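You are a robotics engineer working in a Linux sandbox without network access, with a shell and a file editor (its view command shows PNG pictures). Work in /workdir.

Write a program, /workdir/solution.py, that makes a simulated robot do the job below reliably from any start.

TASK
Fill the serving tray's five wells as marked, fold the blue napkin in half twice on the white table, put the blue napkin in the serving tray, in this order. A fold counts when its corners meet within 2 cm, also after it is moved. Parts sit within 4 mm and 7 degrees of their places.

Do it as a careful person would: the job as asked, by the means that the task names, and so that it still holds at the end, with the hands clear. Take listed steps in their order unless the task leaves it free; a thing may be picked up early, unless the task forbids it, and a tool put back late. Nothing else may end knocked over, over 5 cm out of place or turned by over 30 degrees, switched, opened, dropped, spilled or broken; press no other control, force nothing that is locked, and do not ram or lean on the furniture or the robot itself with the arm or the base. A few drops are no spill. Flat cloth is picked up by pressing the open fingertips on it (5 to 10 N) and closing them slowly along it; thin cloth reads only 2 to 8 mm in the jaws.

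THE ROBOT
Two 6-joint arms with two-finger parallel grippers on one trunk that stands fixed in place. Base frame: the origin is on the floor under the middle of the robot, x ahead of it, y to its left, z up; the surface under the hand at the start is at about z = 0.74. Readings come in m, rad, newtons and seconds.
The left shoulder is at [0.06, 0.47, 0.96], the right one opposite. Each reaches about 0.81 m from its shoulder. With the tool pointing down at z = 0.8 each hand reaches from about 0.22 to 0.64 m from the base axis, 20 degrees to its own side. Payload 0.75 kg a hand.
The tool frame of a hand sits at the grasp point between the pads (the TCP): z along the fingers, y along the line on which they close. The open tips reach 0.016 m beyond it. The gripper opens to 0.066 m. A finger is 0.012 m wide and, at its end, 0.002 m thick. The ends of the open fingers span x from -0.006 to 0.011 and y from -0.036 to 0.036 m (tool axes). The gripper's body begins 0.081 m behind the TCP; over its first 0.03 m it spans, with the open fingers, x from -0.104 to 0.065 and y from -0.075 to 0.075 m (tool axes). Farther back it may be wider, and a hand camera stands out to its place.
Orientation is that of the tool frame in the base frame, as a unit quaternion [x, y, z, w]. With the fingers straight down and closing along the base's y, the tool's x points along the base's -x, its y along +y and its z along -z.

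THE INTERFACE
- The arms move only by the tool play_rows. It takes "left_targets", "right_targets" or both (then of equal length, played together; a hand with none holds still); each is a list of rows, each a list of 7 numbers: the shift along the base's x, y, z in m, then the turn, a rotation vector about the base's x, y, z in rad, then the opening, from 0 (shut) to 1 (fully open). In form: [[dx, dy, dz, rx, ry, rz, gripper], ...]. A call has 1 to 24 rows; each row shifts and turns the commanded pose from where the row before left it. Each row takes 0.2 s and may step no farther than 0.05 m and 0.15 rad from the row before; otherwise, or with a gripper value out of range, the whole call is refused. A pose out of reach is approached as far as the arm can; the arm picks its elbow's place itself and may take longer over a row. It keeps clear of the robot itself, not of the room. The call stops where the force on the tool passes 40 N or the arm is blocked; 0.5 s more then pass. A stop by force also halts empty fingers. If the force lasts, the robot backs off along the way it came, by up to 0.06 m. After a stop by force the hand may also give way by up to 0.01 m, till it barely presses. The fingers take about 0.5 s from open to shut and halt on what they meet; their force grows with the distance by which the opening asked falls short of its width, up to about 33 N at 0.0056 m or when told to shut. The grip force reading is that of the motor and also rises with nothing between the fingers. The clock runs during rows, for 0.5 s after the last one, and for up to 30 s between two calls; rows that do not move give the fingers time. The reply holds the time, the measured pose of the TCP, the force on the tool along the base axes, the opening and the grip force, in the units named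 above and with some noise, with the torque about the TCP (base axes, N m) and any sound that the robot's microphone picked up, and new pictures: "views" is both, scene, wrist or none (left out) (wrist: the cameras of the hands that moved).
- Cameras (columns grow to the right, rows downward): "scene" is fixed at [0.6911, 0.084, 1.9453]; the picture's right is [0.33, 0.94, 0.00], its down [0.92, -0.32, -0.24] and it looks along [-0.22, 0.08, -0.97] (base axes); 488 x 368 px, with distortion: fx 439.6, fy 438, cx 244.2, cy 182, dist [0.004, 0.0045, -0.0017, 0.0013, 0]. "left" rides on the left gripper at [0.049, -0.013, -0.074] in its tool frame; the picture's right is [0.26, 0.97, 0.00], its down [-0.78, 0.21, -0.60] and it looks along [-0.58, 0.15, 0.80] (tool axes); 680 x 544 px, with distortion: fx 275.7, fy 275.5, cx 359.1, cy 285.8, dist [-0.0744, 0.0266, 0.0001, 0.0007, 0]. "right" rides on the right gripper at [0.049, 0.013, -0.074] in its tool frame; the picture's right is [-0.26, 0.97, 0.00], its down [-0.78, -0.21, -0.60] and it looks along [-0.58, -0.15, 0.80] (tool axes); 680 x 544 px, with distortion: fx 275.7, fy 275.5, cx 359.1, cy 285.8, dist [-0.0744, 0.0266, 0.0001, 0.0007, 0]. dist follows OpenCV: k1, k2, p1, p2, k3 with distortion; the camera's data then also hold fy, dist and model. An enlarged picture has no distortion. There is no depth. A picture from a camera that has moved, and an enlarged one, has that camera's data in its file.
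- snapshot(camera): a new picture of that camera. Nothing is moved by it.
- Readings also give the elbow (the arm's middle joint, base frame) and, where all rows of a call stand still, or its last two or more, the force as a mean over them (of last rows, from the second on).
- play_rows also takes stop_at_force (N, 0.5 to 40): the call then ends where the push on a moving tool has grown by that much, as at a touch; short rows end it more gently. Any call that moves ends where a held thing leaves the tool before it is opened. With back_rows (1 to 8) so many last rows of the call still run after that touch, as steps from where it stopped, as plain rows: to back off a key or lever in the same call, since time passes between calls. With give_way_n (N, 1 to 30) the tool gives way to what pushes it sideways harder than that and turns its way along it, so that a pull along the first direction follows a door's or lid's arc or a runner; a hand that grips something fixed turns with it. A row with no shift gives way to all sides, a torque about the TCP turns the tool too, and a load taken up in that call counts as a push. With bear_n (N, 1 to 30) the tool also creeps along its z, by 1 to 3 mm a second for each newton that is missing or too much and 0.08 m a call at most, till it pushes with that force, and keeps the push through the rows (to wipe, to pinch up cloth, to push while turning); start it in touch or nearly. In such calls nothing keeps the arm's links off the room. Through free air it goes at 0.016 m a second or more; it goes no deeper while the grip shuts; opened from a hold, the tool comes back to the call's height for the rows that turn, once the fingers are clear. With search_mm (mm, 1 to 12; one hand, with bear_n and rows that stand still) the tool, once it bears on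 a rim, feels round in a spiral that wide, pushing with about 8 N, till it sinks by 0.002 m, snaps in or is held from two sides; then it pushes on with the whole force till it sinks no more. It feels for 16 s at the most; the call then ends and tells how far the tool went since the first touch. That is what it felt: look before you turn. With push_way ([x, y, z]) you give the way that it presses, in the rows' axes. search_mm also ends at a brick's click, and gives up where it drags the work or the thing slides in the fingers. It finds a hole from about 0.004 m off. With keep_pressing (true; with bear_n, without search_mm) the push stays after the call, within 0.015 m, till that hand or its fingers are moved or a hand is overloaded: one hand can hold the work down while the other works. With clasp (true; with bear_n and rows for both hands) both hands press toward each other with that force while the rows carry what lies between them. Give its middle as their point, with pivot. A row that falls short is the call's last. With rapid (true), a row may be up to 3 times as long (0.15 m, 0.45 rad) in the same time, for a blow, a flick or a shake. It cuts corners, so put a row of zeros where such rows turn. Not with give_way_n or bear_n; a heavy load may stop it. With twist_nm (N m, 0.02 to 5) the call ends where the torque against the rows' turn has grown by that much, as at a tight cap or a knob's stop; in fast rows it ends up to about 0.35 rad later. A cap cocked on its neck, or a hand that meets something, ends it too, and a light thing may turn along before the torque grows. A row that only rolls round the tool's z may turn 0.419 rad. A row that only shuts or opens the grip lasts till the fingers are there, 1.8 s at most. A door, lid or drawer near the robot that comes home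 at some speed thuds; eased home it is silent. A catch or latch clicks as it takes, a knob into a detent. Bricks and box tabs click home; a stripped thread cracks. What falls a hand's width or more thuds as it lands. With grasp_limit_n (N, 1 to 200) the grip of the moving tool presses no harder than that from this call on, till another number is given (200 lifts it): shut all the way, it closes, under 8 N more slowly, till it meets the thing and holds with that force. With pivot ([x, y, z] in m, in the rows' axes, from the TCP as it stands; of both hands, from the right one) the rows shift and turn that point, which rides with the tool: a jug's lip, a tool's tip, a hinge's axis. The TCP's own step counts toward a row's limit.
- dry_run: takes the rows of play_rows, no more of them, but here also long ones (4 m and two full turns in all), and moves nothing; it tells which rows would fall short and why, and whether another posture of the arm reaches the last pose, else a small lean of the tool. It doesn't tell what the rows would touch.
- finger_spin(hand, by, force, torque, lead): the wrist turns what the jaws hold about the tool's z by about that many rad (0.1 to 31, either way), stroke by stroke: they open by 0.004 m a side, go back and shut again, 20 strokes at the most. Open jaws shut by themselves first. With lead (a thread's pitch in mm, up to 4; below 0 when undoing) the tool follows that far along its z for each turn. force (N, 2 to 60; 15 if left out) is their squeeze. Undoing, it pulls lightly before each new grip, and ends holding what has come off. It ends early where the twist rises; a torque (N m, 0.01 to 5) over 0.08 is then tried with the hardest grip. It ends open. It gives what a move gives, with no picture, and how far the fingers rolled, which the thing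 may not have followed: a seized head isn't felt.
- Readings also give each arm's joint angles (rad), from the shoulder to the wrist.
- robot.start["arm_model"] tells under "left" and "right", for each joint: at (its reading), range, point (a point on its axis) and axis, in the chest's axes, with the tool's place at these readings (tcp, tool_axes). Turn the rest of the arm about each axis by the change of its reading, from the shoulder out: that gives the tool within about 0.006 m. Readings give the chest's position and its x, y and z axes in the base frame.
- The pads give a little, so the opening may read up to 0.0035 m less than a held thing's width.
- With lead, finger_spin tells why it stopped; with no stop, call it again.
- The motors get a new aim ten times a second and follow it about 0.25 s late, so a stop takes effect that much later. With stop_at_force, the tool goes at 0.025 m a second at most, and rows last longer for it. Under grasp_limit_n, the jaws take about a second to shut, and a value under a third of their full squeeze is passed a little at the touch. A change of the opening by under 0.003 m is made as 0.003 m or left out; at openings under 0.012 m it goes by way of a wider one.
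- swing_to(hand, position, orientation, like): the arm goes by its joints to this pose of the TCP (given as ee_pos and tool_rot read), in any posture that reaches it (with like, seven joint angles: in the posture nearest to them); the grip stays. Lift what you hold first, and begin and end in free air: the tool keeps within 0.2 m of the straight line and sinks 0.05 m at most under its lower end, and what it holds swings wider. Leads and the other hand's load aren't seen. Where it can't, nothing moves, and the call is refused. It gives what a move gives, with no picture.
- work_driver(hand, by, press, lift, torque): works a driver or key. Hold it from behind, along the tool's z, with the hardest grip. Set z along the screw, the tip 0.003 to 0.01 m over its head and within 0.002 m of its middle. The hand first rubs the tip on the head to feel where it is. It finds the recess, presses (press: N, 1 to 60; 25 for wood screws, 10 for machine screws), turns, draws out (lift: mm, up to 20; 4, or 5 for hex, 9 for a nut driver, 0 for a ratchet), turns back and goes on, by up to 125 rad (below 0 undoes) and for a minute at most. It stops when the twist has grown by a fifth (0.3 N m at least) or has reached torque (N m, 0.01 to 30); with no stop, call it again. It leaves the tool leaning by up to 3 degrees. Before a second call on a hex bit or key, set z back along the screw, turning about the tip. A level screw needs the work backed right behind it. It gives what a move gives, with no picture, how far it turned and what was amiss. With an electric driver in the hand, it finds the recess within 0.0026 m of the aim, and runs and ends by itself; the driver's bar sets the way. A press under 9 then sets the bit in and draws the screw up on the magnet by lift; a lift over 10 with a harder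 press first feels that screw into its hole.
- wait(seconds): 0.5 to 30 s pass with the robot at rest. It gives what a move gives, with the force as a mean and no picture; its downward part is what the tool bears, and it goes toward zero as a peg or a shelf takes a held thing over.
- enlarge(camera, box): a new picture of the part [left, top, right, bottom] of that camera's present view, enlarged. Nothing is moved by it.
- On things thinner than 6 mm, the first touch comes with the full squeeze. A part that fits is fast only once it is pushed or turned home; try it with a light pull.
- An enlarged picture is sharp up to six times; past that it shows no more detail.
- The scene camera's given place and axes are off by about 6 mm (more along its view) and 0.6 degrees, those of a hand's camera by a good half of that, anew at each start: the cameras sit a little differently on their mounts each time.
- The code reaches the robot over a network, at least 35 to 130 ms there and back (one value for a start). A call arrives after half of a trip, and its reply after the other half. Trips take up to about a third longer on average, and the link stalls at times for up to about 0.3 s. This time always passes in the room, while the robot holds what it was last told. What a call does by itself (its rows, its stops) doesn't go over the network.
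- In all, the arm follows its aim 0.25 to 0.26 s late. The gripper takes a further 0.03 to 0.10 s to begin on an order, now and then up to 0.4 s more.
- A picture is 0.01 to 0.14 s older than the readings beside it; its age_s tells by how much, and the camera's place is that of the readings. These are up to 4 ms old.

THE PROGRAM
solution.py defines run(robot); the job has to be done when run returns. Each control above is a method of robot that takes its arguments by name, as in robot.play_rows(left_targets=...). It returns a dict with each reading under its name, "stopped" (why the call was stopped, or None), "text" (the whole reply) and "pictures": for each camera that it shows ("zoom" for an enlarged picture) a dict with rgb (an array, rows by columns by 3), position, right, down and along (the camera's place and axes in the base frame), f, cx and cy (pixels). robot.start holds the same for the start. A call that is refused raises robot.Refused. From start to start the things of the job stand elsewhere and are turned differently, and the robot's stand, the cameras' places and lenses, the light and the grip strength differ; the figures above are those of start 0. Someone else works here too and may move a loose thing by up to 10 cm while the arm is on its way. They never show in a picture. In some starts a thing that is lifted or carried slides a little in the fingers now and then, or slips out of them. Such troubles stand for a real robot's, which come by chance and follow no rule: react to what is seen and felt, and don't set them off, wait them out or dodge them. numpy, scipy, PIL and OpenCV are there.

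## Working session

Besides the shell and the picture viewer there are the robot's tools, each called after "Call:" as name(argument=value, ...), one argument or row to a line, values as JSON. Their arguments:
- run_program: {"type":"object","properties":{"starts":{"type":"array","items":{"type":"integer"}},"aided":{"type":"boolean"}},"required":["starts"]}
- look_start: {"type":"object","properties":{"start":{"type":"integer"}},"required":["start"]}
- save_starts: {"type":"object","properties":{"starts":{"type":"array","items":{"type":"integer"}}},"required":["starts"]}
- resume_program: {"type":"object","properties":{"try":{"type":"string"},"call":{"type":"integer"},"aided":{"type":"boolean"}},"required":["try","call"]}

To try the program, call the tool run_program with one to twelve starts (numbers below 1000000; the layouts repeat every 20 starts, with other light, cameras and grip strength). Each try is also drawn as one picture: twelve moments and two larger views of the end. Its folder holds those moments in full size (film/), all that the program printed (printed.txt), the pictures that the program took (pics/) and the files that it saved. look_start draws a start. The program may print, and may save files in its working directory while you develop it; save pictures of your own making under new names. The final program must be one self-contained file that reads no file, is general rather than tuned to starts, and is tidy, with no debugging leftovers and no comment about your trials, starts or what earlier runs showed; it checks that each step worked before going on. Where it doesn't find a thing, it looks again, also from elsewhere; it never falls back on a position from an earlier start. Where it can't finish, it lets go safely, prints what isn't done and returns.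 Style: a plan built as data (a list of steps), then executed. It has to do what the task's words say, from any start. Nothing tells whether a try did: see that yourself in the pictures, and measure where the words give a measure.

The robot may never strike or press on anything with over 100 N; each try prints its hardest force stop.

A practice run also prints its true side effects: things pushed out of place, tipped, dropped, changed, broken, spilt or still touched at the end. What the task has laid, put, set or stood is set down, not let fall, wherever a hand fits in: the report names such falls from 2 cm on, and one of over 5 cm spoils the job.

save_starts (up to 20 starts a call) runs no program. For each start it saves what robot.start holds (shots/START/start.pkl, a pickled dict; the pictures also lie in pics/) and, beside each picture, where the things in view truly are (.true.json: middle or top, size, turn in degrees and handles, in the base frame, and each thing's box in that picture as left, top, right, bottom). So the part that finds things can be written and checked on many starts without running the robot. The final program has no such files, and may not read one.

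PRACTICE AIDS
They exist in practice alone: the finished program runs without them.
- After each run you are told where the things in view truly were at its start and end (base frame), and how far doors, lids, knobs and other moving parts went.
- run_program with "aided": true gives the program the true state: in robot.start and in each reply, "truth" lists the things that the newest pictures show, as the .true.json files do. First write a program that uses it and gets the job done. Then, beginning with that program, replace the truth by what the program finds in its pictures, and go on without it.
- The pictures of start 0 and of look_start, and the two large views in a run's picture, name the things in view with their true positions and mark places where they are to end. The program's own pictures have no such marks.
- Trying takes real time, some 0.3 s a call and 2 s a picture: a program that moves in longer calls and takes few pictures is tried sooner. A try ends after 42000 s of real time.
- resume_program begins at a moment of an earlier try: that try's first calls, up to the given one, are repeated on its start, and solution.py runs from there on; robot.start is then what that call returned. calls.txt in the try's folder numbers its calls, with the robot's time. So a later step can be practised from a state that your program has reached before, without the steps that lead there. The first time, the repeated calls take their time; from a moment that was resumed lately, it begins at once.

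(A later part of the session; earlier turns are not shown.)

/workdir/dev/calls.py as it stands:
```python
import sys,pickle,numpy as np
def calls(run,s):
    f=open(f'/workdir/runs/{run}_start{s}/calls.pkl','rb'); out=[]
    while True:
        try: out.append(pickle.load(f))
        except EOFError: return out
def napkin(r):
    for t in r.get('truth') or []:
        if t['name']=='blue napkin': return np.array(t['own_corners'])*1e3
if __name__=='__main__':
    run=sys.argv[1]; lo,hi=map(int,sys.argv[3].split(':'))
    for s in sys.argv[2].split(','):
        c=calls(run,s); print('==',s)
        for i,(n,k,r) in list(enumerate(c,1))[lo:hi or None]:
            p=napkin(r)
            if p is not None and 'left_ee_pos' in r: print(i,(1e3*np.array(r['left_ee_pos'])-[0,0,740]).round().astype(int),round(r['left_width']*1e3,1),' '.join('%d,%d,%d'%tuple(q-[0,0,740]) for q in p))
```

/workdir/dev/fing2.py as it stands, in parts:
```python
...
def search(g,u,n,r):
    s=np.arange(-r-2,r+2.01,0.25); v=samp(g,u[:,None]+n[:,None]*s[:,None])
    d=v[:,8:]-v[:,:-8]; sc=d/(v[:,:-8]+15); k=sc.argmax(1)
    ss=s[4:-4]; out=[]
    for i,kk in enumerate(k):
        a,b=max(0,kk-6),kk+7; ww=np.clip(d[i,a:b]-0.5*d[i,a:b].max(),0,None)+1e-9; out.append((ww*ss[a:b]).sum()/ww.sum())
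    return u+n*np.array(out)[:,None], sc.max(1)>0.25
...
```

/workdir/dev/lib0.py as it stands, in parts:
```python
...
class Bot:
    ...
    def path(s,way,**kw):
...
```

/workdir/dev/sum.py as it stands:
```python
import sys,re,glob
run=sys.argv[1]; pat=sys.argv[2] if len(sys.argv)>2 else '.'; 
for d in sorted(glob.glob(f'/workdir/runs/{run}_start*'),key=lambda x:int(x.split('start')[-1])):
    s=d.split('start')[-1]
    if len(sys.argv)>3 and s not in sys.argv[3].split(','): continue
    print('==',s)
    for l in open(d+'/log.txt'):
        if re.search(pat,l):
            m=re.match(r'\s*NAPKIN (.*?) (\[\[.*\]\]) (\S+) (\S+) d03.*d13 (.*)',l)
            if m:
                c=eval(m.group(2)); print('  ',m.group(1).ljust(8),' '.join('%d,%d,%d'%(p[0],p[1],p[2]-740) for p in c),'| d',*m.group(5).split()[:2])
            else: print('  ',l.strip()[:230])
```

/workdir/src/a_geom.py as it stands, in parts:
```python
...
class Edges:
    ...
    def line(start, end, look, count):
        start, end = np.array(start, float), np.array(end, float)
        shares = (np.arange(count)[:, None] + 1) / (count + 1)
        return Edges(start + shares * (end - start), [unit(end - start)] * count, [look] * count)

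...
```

View /workdir/dev/t.png

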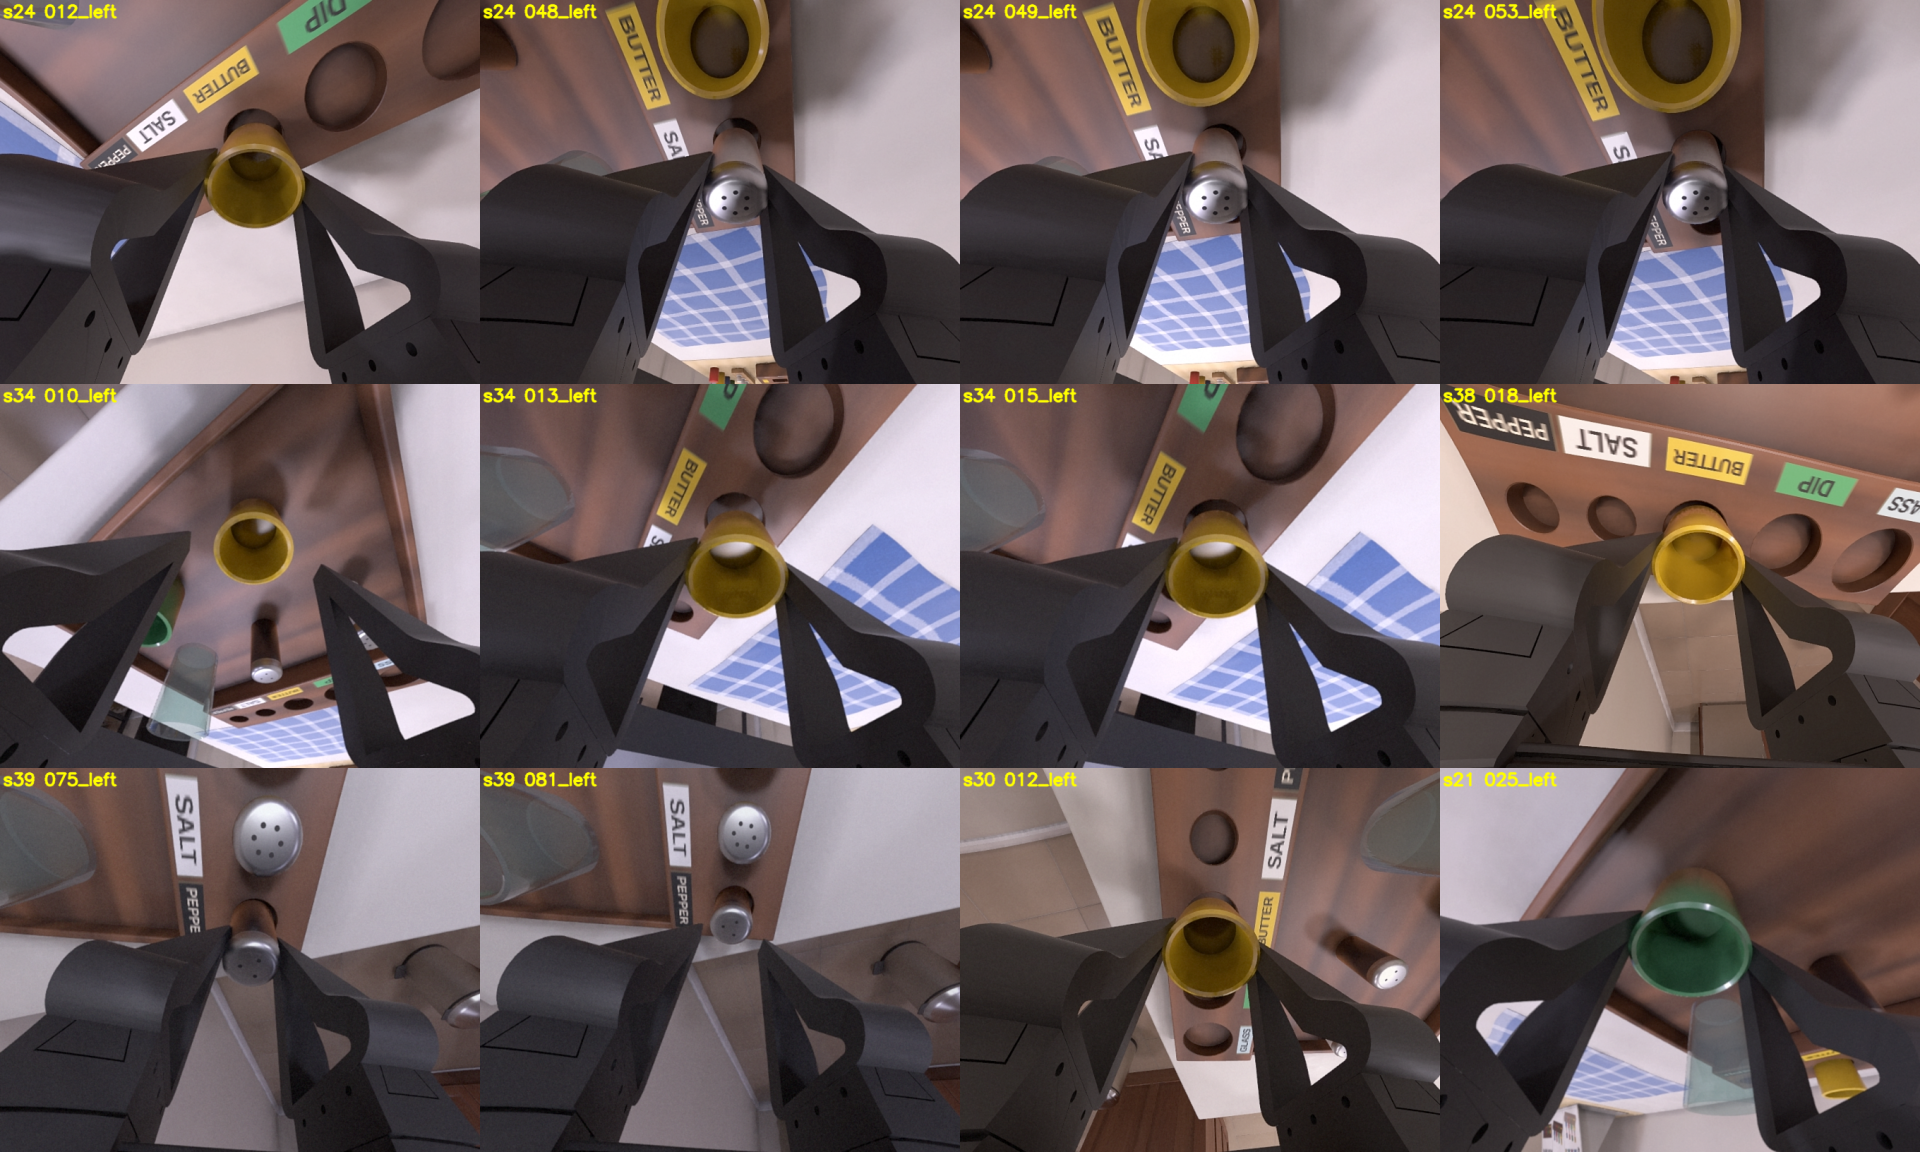

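```bash
cd /workdir && cat > dev/t28.py <<'E'
import sys,re,glob,numpy as np; sys.path.insert(0,'dev'); np.set_printoptions(precision=1,suppress=True,linewidth=200)
from calls import calls
WX=dict(glass=-112.46,dip=-43.16,butter=20.12,salt=73.41,pepper=121.35); H=dict(glass=40,dip=23,butter=21,salt=27.5,pepper=27.5)
run=sys.argv[1]
for d in sorted(glob.glob(f'runs/{run}_start*')):
    s=d.split('start')[-1]; C=calls(run,s); call=0; line=''; last=None
    if len(sys.argv)>2 and s not in sys.argv[2].split(','): continue
    for l in open(d+'/log.txt'):
        m=re.match(r'\[(\d+)\]',l)
        if m: call=int(m.group(1))
        if l.startswith('PART'): print(line) if line else None; name=[k for k in WX if k in l][0]; line=f'{s} {name[:4]}'
        m=re.search(r'lean (\S+) (\S+)',l)
        if m: line+=f' L{float(m.group(1))*(float(m.group(2)) or 1):.0f}'
        m=re.search(r'foot .*?\[(.*?)\]',l)
        if m:
            est=np.array(m.group(1).split(),float); T={}
            for t in C[call-1][2].get('truth') or []: T.setdefault(t['name'],t)
            t=[v for k,v in T.items() if name in k]; tr=T.get('serving tray')
            if t and tr and est[2]<9:
                a=np.radians(tr['yaw']); w=np.array(tr['centre'][:2])*1e3+np.array([[np.cos(a),-np.sin(a)],[np.sin(a),np.cos(a)]])@[WX[name],128.3]
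                o=np.array(t[0]['centre'])*1e3-[*w,772+H[name]]; line+=f' |{est[0]:.0f},{est[1]:.0f}~{o[0]:.0f},{o[1]:.0f},{o[2]:.0f}'+(f" T{t[0]['tilt']}" if t[0]['tilt']>1 else '')
    print(line[:260])
E
python3 dev/t28.py 027; python3 dev/sum.py 027 . 23,27 | grep -B7 TROUBLE | cut -c1-330
```

```text
20 butt L22 |-0,-0~2,1,7 |-5,3~1,2,-6 T3 |-2,0~1,-0,-13 T2
20 dip L16 |-0,-0~1,1,7 |0,1~1,2,-8 |0,1~1,2,-14
20 salt L0 |-2,1~-1,-0,10 T3 |-0,0~1,-0,8 T3 |2,-0~3,-1,-4 T3 |2,-1~3,-1,-10 T3
20 pepp L8 |-1,-8~2,-6,0 T12 |-2,-7~2,-2,-0 T4 |-1,1~2,1,12 T5 |-0,-0~2,-1,12 T5 |0,-1~2,-1,2 T5 |1,-1~3,-1,-4 T5
20 glas L0 |5,6~2,2,-3 T8 |-1,-4~2,2,-3 T8 |-6,-12~-0,-1,-1 T3 |1,1~2,3,-4 T11 |7,14~3,7,-8 T18 L0
21 butt L8 |0,0~-0,1,6 |-1,-0~-1,-0,-8 |-1,-0~-1,-0,-14
21 dip L-8 L-8 L-8 L-8
22 butt L33 |-0,1~-1,2,1 |-1,2~-1,3,0 |0,-0~0,1,3 |3,-0~2,-0,-1 |-1,-0~-2,1,8 |1,2~0,2,5 |1,0~1,1,4 |-1,1~-1,1,2 |1,-0~1,1,-6 |1,0~1,1,-13
22 dip L22 |-1,-0~-1,-1,4 |-1,1~-1,0,4 |3,1~3,0,5 |-2,0~-2,-1,2 |-1,1~-1,0,-8 |0,0~0,-1,-14
22 salt L-38 L-33 L-33 L-33
23 butt L22
24 butt L0 |-0,0~1,1,5 |-0,-1~0,0,-9 |-1,-0~0,0,-14
24 dip L0 |1,-1~2,-0,6 |-1,-0~-1,-0,2 |-1,-0~0,-0,0 |0,-1~1,-0,0 |-2,-0~-2,-0,-10 |-2,-0~-2,1,-14
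24 salt L0 |0,-1~-1,0,8 |-2,2~-3,2,-0 |0,-0~-1,0,4 |-0,0~-1,1,-8 |-0,0~-2,1,-14
24 pepp L16 |-0,-0~-4,-2,10 T10 |-1,-1~-5,-2,-0 T10 |1,-2~-3,-3,-0 T10
25 butt L0 |-0,0~-0,0,6 |-0,0~-1,0,-9 |-0,0~-0,0,-14
25 dip Lnan |-1,0~-1,-0,6 |-0,0~0,-0,-8 |0,-0~0,-0,-14
25 salt L0 |-0,0~-1,-3,12 |0,2~0,-2,-4 |0,2~0,-2,-12
25 pepp L8 |-0,1~-2,-5,12 T8 |-0,1~-2,-5,-0 T8 |5,15~-1,-3,-0 T13
27 butt L0 |-1,0~-0,-1,5 |0,-0~1,-1,3 |-0,-1~-0,-1,-8 |-0,-1~-0,-1,-14
27 dip L0 |1,0~2,0,7 |-0,-1~1,-1,-7 |-0,-1~1,-1,-14
27 salt L0 |-0,1~0,1,6 |-0,-1~-1,0,-8 |-1,-0~-1,0,-14
27 pepp L16
30 butt L8 |-1,1~2,-1,11 T11 |-0,-1~3,-2,11 T12 |-1,1~2,-1,7 T12 |0,2~3,1,9 T11 |0,-0~3,-2,7 T12 |-2,1~2,-0,-2 T11 |-1,1~2,-1,-2 T10
33 butt L0 |-1,-0~-2,1,5 |-2,0~-3,1,-8 |-0,0~-2,1,-13
33 dip L-28 |0,0~-1,-1,8 |-0,1~-1,0,-8 |0,1~-1,0,-14
33 salt L16 |-2,-0~-7,-2,4 T8 |2,1~-3,-1,8 T7 |-12,-6~-7,-1,2 T8 |-1,-1~-1,0,8 T3 |2,-1~1,1,0 T4 |2,0~2,1,-0 T4 L16 |-10,1~-11,-6,-12 T40 |-4,-12~-11,-8,-12 T52 |-5,-6~-10,-9,-12 T53 |5,-7~-13,-11,-14 T72 |-1,-7~-16,-10,-14 T76
34 butt L0 |-0,-0~-0,-0,6 |2,1~1,1,-7 T5 |1,0~3,2,-10 T15
38 butt L0 |1,-0~1,2,6 |1,0~-0,2,3 |-1,1~-2,3,1 |-1,-1~-2,1,1 |-1,0~-1,2,-5 |1,1~-1,-0,-8 T8
39 butt L16 |-2,0~-1,0,6 |-2,0~-2,0,2 |2,-1~2,0,3 |-1,0~-1,0,1 |1,-1~1,-1,-7 |1,-1~1,-1,-14
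39 dip L16 |-0,-0~-1,0,6 |-0,-0~-1,1,-7 |-0,-0~-1,1,-14
39 salt L0 |0,-1~0,-0,14 T10 |-0,2~-1,3,12 T11 |-2,-1~-2,-0,8 T10 |1,-0~0,1,10 T11 |2,8~-1,2,2 T11 |0,0~-1,-0,8 |0,0~-1,-0,-6 |0,0~-1,-0,-12
39 pepp L0 |1,-1~2,-2,4 |-0,-1~1,-2,0 |-2,1~-1,0,-0 |1,-1~2,-2,-0 |1,0~2,-1,-8 |1,0~2,-1,-14
39 glas L0 |-8,-8~-3,-2,-1 T11 |3,-0~-3,-3,-1 T10 |0,-3~2,1,-3 T19 |-10,-1~-13,-2,3 T6 |0,0~-2,-0,0 T7 |-1,-3~3,3,-4 T15 |-3,0~-3,2,4 T6 |-0,-1~-1,1,2 T5 |-0,-1~-1,1,2 T5 |-2,1~-3,2,0 T6 |1,-2~1,2,-4 T8 |-2,-2~-2,1,5 T6 |-3,0~-2,3,1 T6 |-1,-0~-1,2,1 T6 |-2,-1~
   bearings left 61 0.26 2.8 [-5.5 -2.7 -2.8 -1.8 -2.7  6.5] [-4.3 -2.4  2. ]
   foot butter pot [ 4.4 -1.4 34.1] match 0.58 0.58 [-0.2  0.3 -2.  96.4 86.9  3.3]
   [12] t=31.3 (150) | l [685.1 379.8 835.2] e[ 1.7  0.2 14.2] F[-8.  1.  7.] w40.0 left hand out of reach, approached as far as the arm can: row 1 (row 1: joint 2 at its end (1 is at the shoulder); short by 0.01 m and 0.017 rad)
   [13] t=32.0 (155) | l [688.2 379.1 853.6] e[ 4.8 -0.5 32.7] F[-25.   3.  11.] w40.0 left hand out of reach, approached as far as the arm can: row 1 (row 1: joint 2 at its end (1 is at the shoulder); short by 0.003 m and 0.0 rad)
   bearings left 212 0.91 2.1 [-3.6  0.6 -0.6  4.7  0.7  0.6] [-0.8  0.1  0. ]
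   foot butter pot [ 3.5 -0.1 38.7] match 0.65 0.64 [  0.    0.    1.  -36.8 -33.5  -1.8]
   [14] t=33.4 (163) | l [682.8 378.6 838.7] e[-1.7 -0.9 20.7] F[15. -2. -4.] w40.0 left hand out of reach, approached as far as the arm can: row 1 (row 1: joint 2 at its end (1 is at the shoulder); short by 0.017 m and 0.017 rad) st
   TROUBLE an arm was stopped on its way (stopped in row 2 (left hand): the force on the tool passed its limit at 40 N (the readings are from after the stop); the commanded pose is now the measured one)
--
   [39] t=87.5 (424) | l [367.3 251.5 846.8] e[ 0.1 -1.2  1.5] F[-0.  0. -4.] w34.3
   bearings left 97 0.99 0.3 [-0.1  0.3  0.1  0.6  0.1  0.8] [-0.   0.1  0.1]
   seated? salt shaker 0.83 [-0.8  0.3]
   PART pepper shaker
   grips pepper shaker 2.71 lean 16.0 1.0 [157.5 161.3] room 23 12
   [40] t=93.4 (450) | l [416.4 320.  882.1] e[ -6.4 -11.8   4.7] F[ 8. -4. -2.] w40.5 left hand out of reach, approached as far as the arm can: row 4 (row 4: joint 6 at its end (1 is at the shoulder); short by 0.013 m and 0.035 rad)
   [41] t=94.2 (454) | l [418.5 321.2 882. ] e[-22.7 -37.2   4.7] F[ 7. -4. -0.] w40.5 left hand out of reach, approached as far as the arm can: row 1 (row 1: joint 6 at its end (1 is at the shoulder); short by 0.045 m and 0.122 rad)
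   TROUBLE a pose is out of the arm's reach
```

```bash
cd /workdir && wc -l src/*.py dev/*.py | tail -80 && cat src/a_geom.py
```

```text
   409 src/b_arm.py
   139 src/c_cloth_see.py
   137 src/d_tray_see.py
   268 src/e_fill.py
    37 src/z_dev.py
   112 dev/base.py
    16 dev/calls.py
     9 dev/col.py
    22 dev/e.py
    50 dev/e1.py
    11 dev/e10.py
    15 dev/e11.py
    13 dev/e12.py
    12 dev/e13.py
    20 dev/e14.py
    12 dev/e15.py
    95 dev/e2.py
   117 dev/e3.py
    19 dev/e3a.py
    20 dev/e3b.py
    35 dev/e4.py
    22 dev/e5.py
   106 dev/e6.py
   117 dev/e7.py
    65 dev/e8.py
    67 dev/e9.py
    51 dev/ear.py
    49 dev/ear2.py
    25 dev/errm.py
    38 dev/fake.py
    28 dev/fing.py
    70 dev/fing2.py
    21 dev/fric.py
    23 dev/lag.py
    22 dev/lag2.py
    76 dev/lib0.py
    12 dev/mont.py
    35 dev/nip.py
     8 dev/offl.py
   368 dev/old_b_arm.py
    90 dev/old_cloth_see.py
    94 dev/optb.py
    16 dev/pic.py
    12 dev/pic2.py
    16 dev/rec.py
    13 dev/recpic.py
   118 dev/scoop.py
    12 dev/sum.py
    29 dev/t1.py
    12 dev/t10.py
    22 dev/t11.py
    17 dev/t12.py
    17 dev/t13.py
    17 dev/t14.py
    11 dev/t15.py
    13 dev/t16.py
    17 dev/t17.py
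    17 dev/t18.py
     4 dev/t19.py
    19 dev/t2.py
    17 dev/t20.py
    27 dev/t21.py
    33 dev/t22.py
    14 dev/t23.py
    23 dev/t24.py
    11 dev/t25.py
    12 dev/t26.py
    15 dev/t27.py
    22 dev/t28.py
    10 dev/t3.py
     9 dev/t4.py
    26 dev/t5.py
    14 dev/t6.py
    19 dev/t7.py
    16 dev/t8.py
    16 dev/t9.py
    14 dev/tile.py
    77 dev/traym.py
    35 dev/util.py
  3996 total
"""Fills the serving tray's wells, folds the napkin twice and lays it in the tray."""
import re
from collections import namedtuple

import cv2
import numpy as np
from scipy import ndimage
from scipy.optimize import least_squares
from scipy.spatial.transform import Rotation

HANDS = ("left", "right")
UP = np.array([0.0, 0.0, 1.0])
TABLE_Z = 0.74


# ---------------------------------------------------------------- geometry

def turn(vector):
    return Rotation.from_rotvec(vector).as_matrix()


def turn_vector(matrix):
    return Rotation.from_matrix(matrix[:3, :3]).as_rotvec()


def pose(position=(0, 0, 0), axes=None):
    result = np.eye(4)
    result[:3, 3] = position
    if axes is not None:
        result[:3, :3] = axes[:3, :3]
    return result


def inverse(frame):
    return pose(-frame[:3, :3].T @ frame[:3, 3], frame[:3, :3].T)


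def apply(frame, points):
    return np.asarray(points, float) @ frame[:3, :3].T + frame[:3, 3]


def nudged(frame, step, pivot=None):
    """The frame shifted by step[:3] and turned by step[3:] about the pivot (default: its origin)."""
    pivot = frame[:3, 3] if pivot is None else pivot
    rotation = turn(step[3:6])
    return pose(pivot + step[:3] + rotation @ (frame[:3, 3] - pivot), rotation @ frame[:3, :3])


def gap(frame, other):
    """The step that takes the frame to the other one."""
    return np.r_[other[:3, 3] - frame[:3, 3], turn_vector(other[:3, :3] @ frame[:3, :3].T)]


def unit(vectors):
    return vectors / (np.linalg.norm(vectors, axis=-1, keepdims=True) + 1e-12)


def heading(vector):
    return np.arctan2(vector[1], vector[0])


def level(angle):
    return np.array([np.cos(angle), np.sin(angle), 0.0])


def wrap(angle):
    return (angle + np.pi) % (2 * np.pi) - np.pi


def pointing_down(yaw, lean=0.0):
    """Tool axes with the hand camera facing along yaw and the fingers leaning that way."""
    return turn(UP * yaw) @ turn([0, -lean, 0]) @ np.diag([-1.0, 1.0, -1.0])


def grid(*axes):
    return np.stack(np.meshgrid(*axes, indexing="ij"), -1).reshape(-1, len(axes))


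# ---------------------------------------------------------------- pictures

class View:
    """A picture together with its lens and the place of its camera."""

    def __init__(self, picture):
        self.rgb = np.asarray(picture["rgb"], np.float32)
        self.size = np.array(self.rgb.shape[1::-1])
        axes = np.stack([picture["right"], picture["down"], picture["along"]], 1)
        self.camera = pose(picture["position"], Rotation.from_matrix(axes).as_matrix())
        self.focal = np.array([picture["f"], picture.get("fy", picture["f"])])
        self.middle = np.array([picture["cx"], picture["cy"]])
        self.dist = np.array(picture.get("dist", np.zeros(5)), float)
        self.hidden = np.zeros(self.rgb.shape[:2], np.uint8)
        self.white = np.percentile(self.rgb[::4, ::4, 1], 95)
        self._blurred = {}

    def project(self, points, camera=None):
        local = apply(inverse(self.camera if camera is None else camera), points)
        return self.pixels(local)

    def pixels(self, local):
        depth = np.maximum(local[..., 2], 0.3 * np.linalg.norm(local, axis=-1))
        x, y = local[..., 0] / depth, local[..., 1] / depth
        k1, k2, p1, p2, k3 = self.dist
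        r = x * x + y * y
        gain = 1 + r * (k1 + r * (k2 + r * k3))
        bent = np.stack([x * gain + 2 * p1 * x * y + p2 * (r + 2 * x * x),
                         y * gain + p1 * (r + 2 * y * y) + 2 * p2 * x * y], -1)
        return bent * self.focal + self.middle

    def on_plane(self, pixels, height, camera=None):
        camera = self.camera if camera is None else camera
        flat = (np.asarray(pixels, float).reshape(-1, 1, 2) - self.middle) / self.focal
        flat = cv2.undistortPoints(flat, np.eye(3), self.dist).reshape(-1, 2)
        rays = np.c_[flat, np.ones(len(flat))] @ camera[:3, :3].T
        return camera[:3, 3] + rays * ((height - camera[2, 3]) / rays[:, 2:])

    def sees(self, pixels, margin=3):
        inside = ((pixels > margin) & (pixels < self.size - 1 - margin)).all(-1)
        index = np.clip(pixels, 0, self.size - 1).astype(int)
        return inside & (self.hidden[index[..., 1], index[..., 0]] == 0)

    def colour(self, pixels, blur=0.7):
        if blur not in self._blurred:
            self._blurred[blur] = cv2.GaussianBlur(self.rgb, (0, 0), blur)
        return sample(self._blurred[blur], pixels)


def sample(image, pixels):
    """The image's values at these pixel positions, interpolated."""
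    flat = np.asarray(pixels, np.float32).reshape(-1, 2)
    padded = np.pad(flat, ((0, -len(flat) % 1024 or 1024 * (len(flat) == 0)), (0, 0))).reshape(-1, 1024, 2)
    values = cv2.remap(image, padded, None, cv2.INTER_LINEAR, borderMode=cv2.BORDER_REPLICATE)
    return values.reshape(-1, *image.shape[2:])[:len(flat)].reshape(*np.shape(pixels)[:-1], *image.shape[2:])


class Edges:
    """Points on a thing's edges, each with its direction and its look.

    A look is the change of log colour from the edge's left to its right, then the least brightness of its lighter
    side as a share of the picture's white.
    """

    def __init__(self, points=(), tangents=(), looks=()):
        self.points, self.tangents = np.reshape(points, (-1, 3)), np.reshape(tangents, (-1, 3))
        self.looks = np.reshape(looks, (-1, 4))

    def __len__(self):
        return len(self.points)

    def __add__(self, other):
        return Edges(np.r_[self.points, other.points], np.r_[self.tangents, other.tangents],
                     np.r_[self.looks, other.looks])

    def __getitem__(self, index):
        return Edges(self.points[index], self.tangents[index], self.looks[index])

    def moved(self, frame):
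        return Edges(apply(frame, self.points), self.tangents @ frame[:3, :3].T, self.looks)

    @staticmethod
    def line(start, end, look, count):
        start, end = np.array(start, float), np.array(end, float)
        shares = (np.arange(count)[:, None] + 1) / (count + 1)
        return Edges(start + shares * (end - start), [unit(end - start)] * count, [look] * count)

    @staticmethod
    def circle(middle, radius, look, count):
        angles = np.arange(count) * 2 * np.pi / count
        radial = np.stack([np.cos(angles), np.sin(angles), 0 * angles], 1)
        return Edges(middle + radius * radial, np.cross(UP, radial), [look] * count)

    def in_picture(self, view, camera):
        """Pixel positions, and the unit normals that point to each edge's right."""
        pixels = view.project(self.points, camera)
        along = unit(view.project(self.points + 1e-4 * self.tangents, camera) - pixels)
        return pixels, np.stack([-along[:, 1], along[:, 0]], 1)


def likeness(view, left, right, looks):
    """Near 1 where the colours left and right of an edge have the expected look, 0 or less where they don't."""
    seen, expected = np.log((right + 8) / (left + 8)), looks[..., :3]
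    dot = np.einsum("...i,...i", seen, expected)
    power = (expected ** 2).sum(-1)
    astray = np.maximum(np.einsum("...i,...i", seen, seen) - dot ** 2 / power, 0) / power
    score = np.clip(dot / power, -0.3, 1.0) - 1.5 * np.minimum(np.sqrt(astray), 0.4) * (dot > 0)
    light = np.maximum(left[..., 1], right[..., 1]) >= looks[..., 3] * view.white
    return np.where(light, score, np.minimum(score, 0))


def locate_edges(view, edges, camera, radius):
    """Where each edge lies in the picture, sought along its normal; also which were in view and which were found."""
    pixels, normals = edges.in_picture(view, camera)
    offsets = np.arange(-radius - 2, radius + 2.01, 0.5)
    colours = view.colour(pixels[:, None] + normals[:, None] * offsets[:, None])
    score = likeness(view, colours[:, :-8], colours[:, 8:], edges.looks[:, None])
    slope = np.maximum(((colours[:, 6:-2] - colours[:, 2:-6]) * unit(edges.looks[:, None, :3])).sum(-1), 0)
    offsets = offsets[4:-4]
    merit = np.maximum(score, 0) * np.sqrt(slope) * np.exp(-0.5 * (offsets / (radius + 1)) ** 2)
    best = merit.argmax(1)
    near = slope * (abs(offsets - offsets[best][:, None]) <= 2)
    weights = np.maximum(near - 0.6 * near.max(1, keepdims=True), 0) + 1e-9 * (offsets == offsets[best][:, None])
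    shift = (weights * offsets).sum(1) / weights.sum(1)
    visible = view.sees(pixels + 3 * normals) & view.sees(pixels - 3 * normals)
    found = visible & (score[np.arange(len(best)), best] > 0.25) & (abs(shift) < radius - 0.25)
    return pixels + normals * shift[:, None], normals, visible, found


class Fit:
    """Parameters refined till a model's edges lie on those of a picture.

    edges_at(parameters) gives the edges and camera_at(parameters) the camera's pose among them. The parameters are
    scaled so that each is expected to be about 1 or less, and are held toward zero by that much.
    """

    def __init__(self, view, edges_at, camera_at, guess, radii=(8, 5, 3, 3)):
        x = np.array(guess, float)
        for radius in radii:
            targets, normals, visible, found = locate_edges(view, edges_at(x), camera_at(x), radius)

            def misfit(y):
                return ((view.project(edges_at(y).points, camera_at(y)) - targets) * normals).sum(1)[found]

            errors = misfit(x)
            slopes = np.stack([(misfit(x + 1e-3 * row) - errors) * 1e3 for row in np.eye(len(x))], 1)
            for _ in range(4):
                weights = 1 / (1 + (errors / (0.25 * radius)) ** 2) / 1.5 ** 2
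                normal = slopes.T @ (slopes * weights[:, None]) + np.eye(len(x))
                x -= np.linalg.solve(normal, slopes.T @ (weights * errors) + x)
                errors = misfit(x)
        self.x, self.covariance = x, np.linalg.inv(normal)
        self.count = int((abs(errors) < 1.2).sum())
        self.share = self.count / max(visible.sum(), 1)


def best_camera(view, edges, camera, pivot, steps, width):
    """Of the camera's poses after these steps about the pivot, the one under which the edges match best."""
    edges = edges[view.sees(view.project(edges.points, camera), -20)]
    if len(edges) < 10:
        return camera
    edges = edges[::len(edges) // 200 + 1]
    _, normals = edges.in_picture(view, camera)
    scores = []
    for chunk in np.array_split(steps, len(steps) // 400 + 1):
        turns = Rotation.from_rotvec(chunk[:, 3:]).as_matrix()
        places = pivot + chunk[:, :3] + turns @ (camera[:3, 3] - pivot)
        pixels = view.pixels((edges.points - places[:, None]) @ (turns @ camera[:3, :3]))
        left, right = (view.colour(pixels + side * width * normals, width / 2) for side in (-1, 1))
        scores.append((likeness(view, left, right, edges.looks) * view.sees(pixels)).sum(1))
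    return nudged(camera, steps[np.concatenate(scores).argmax()], pivot)
```

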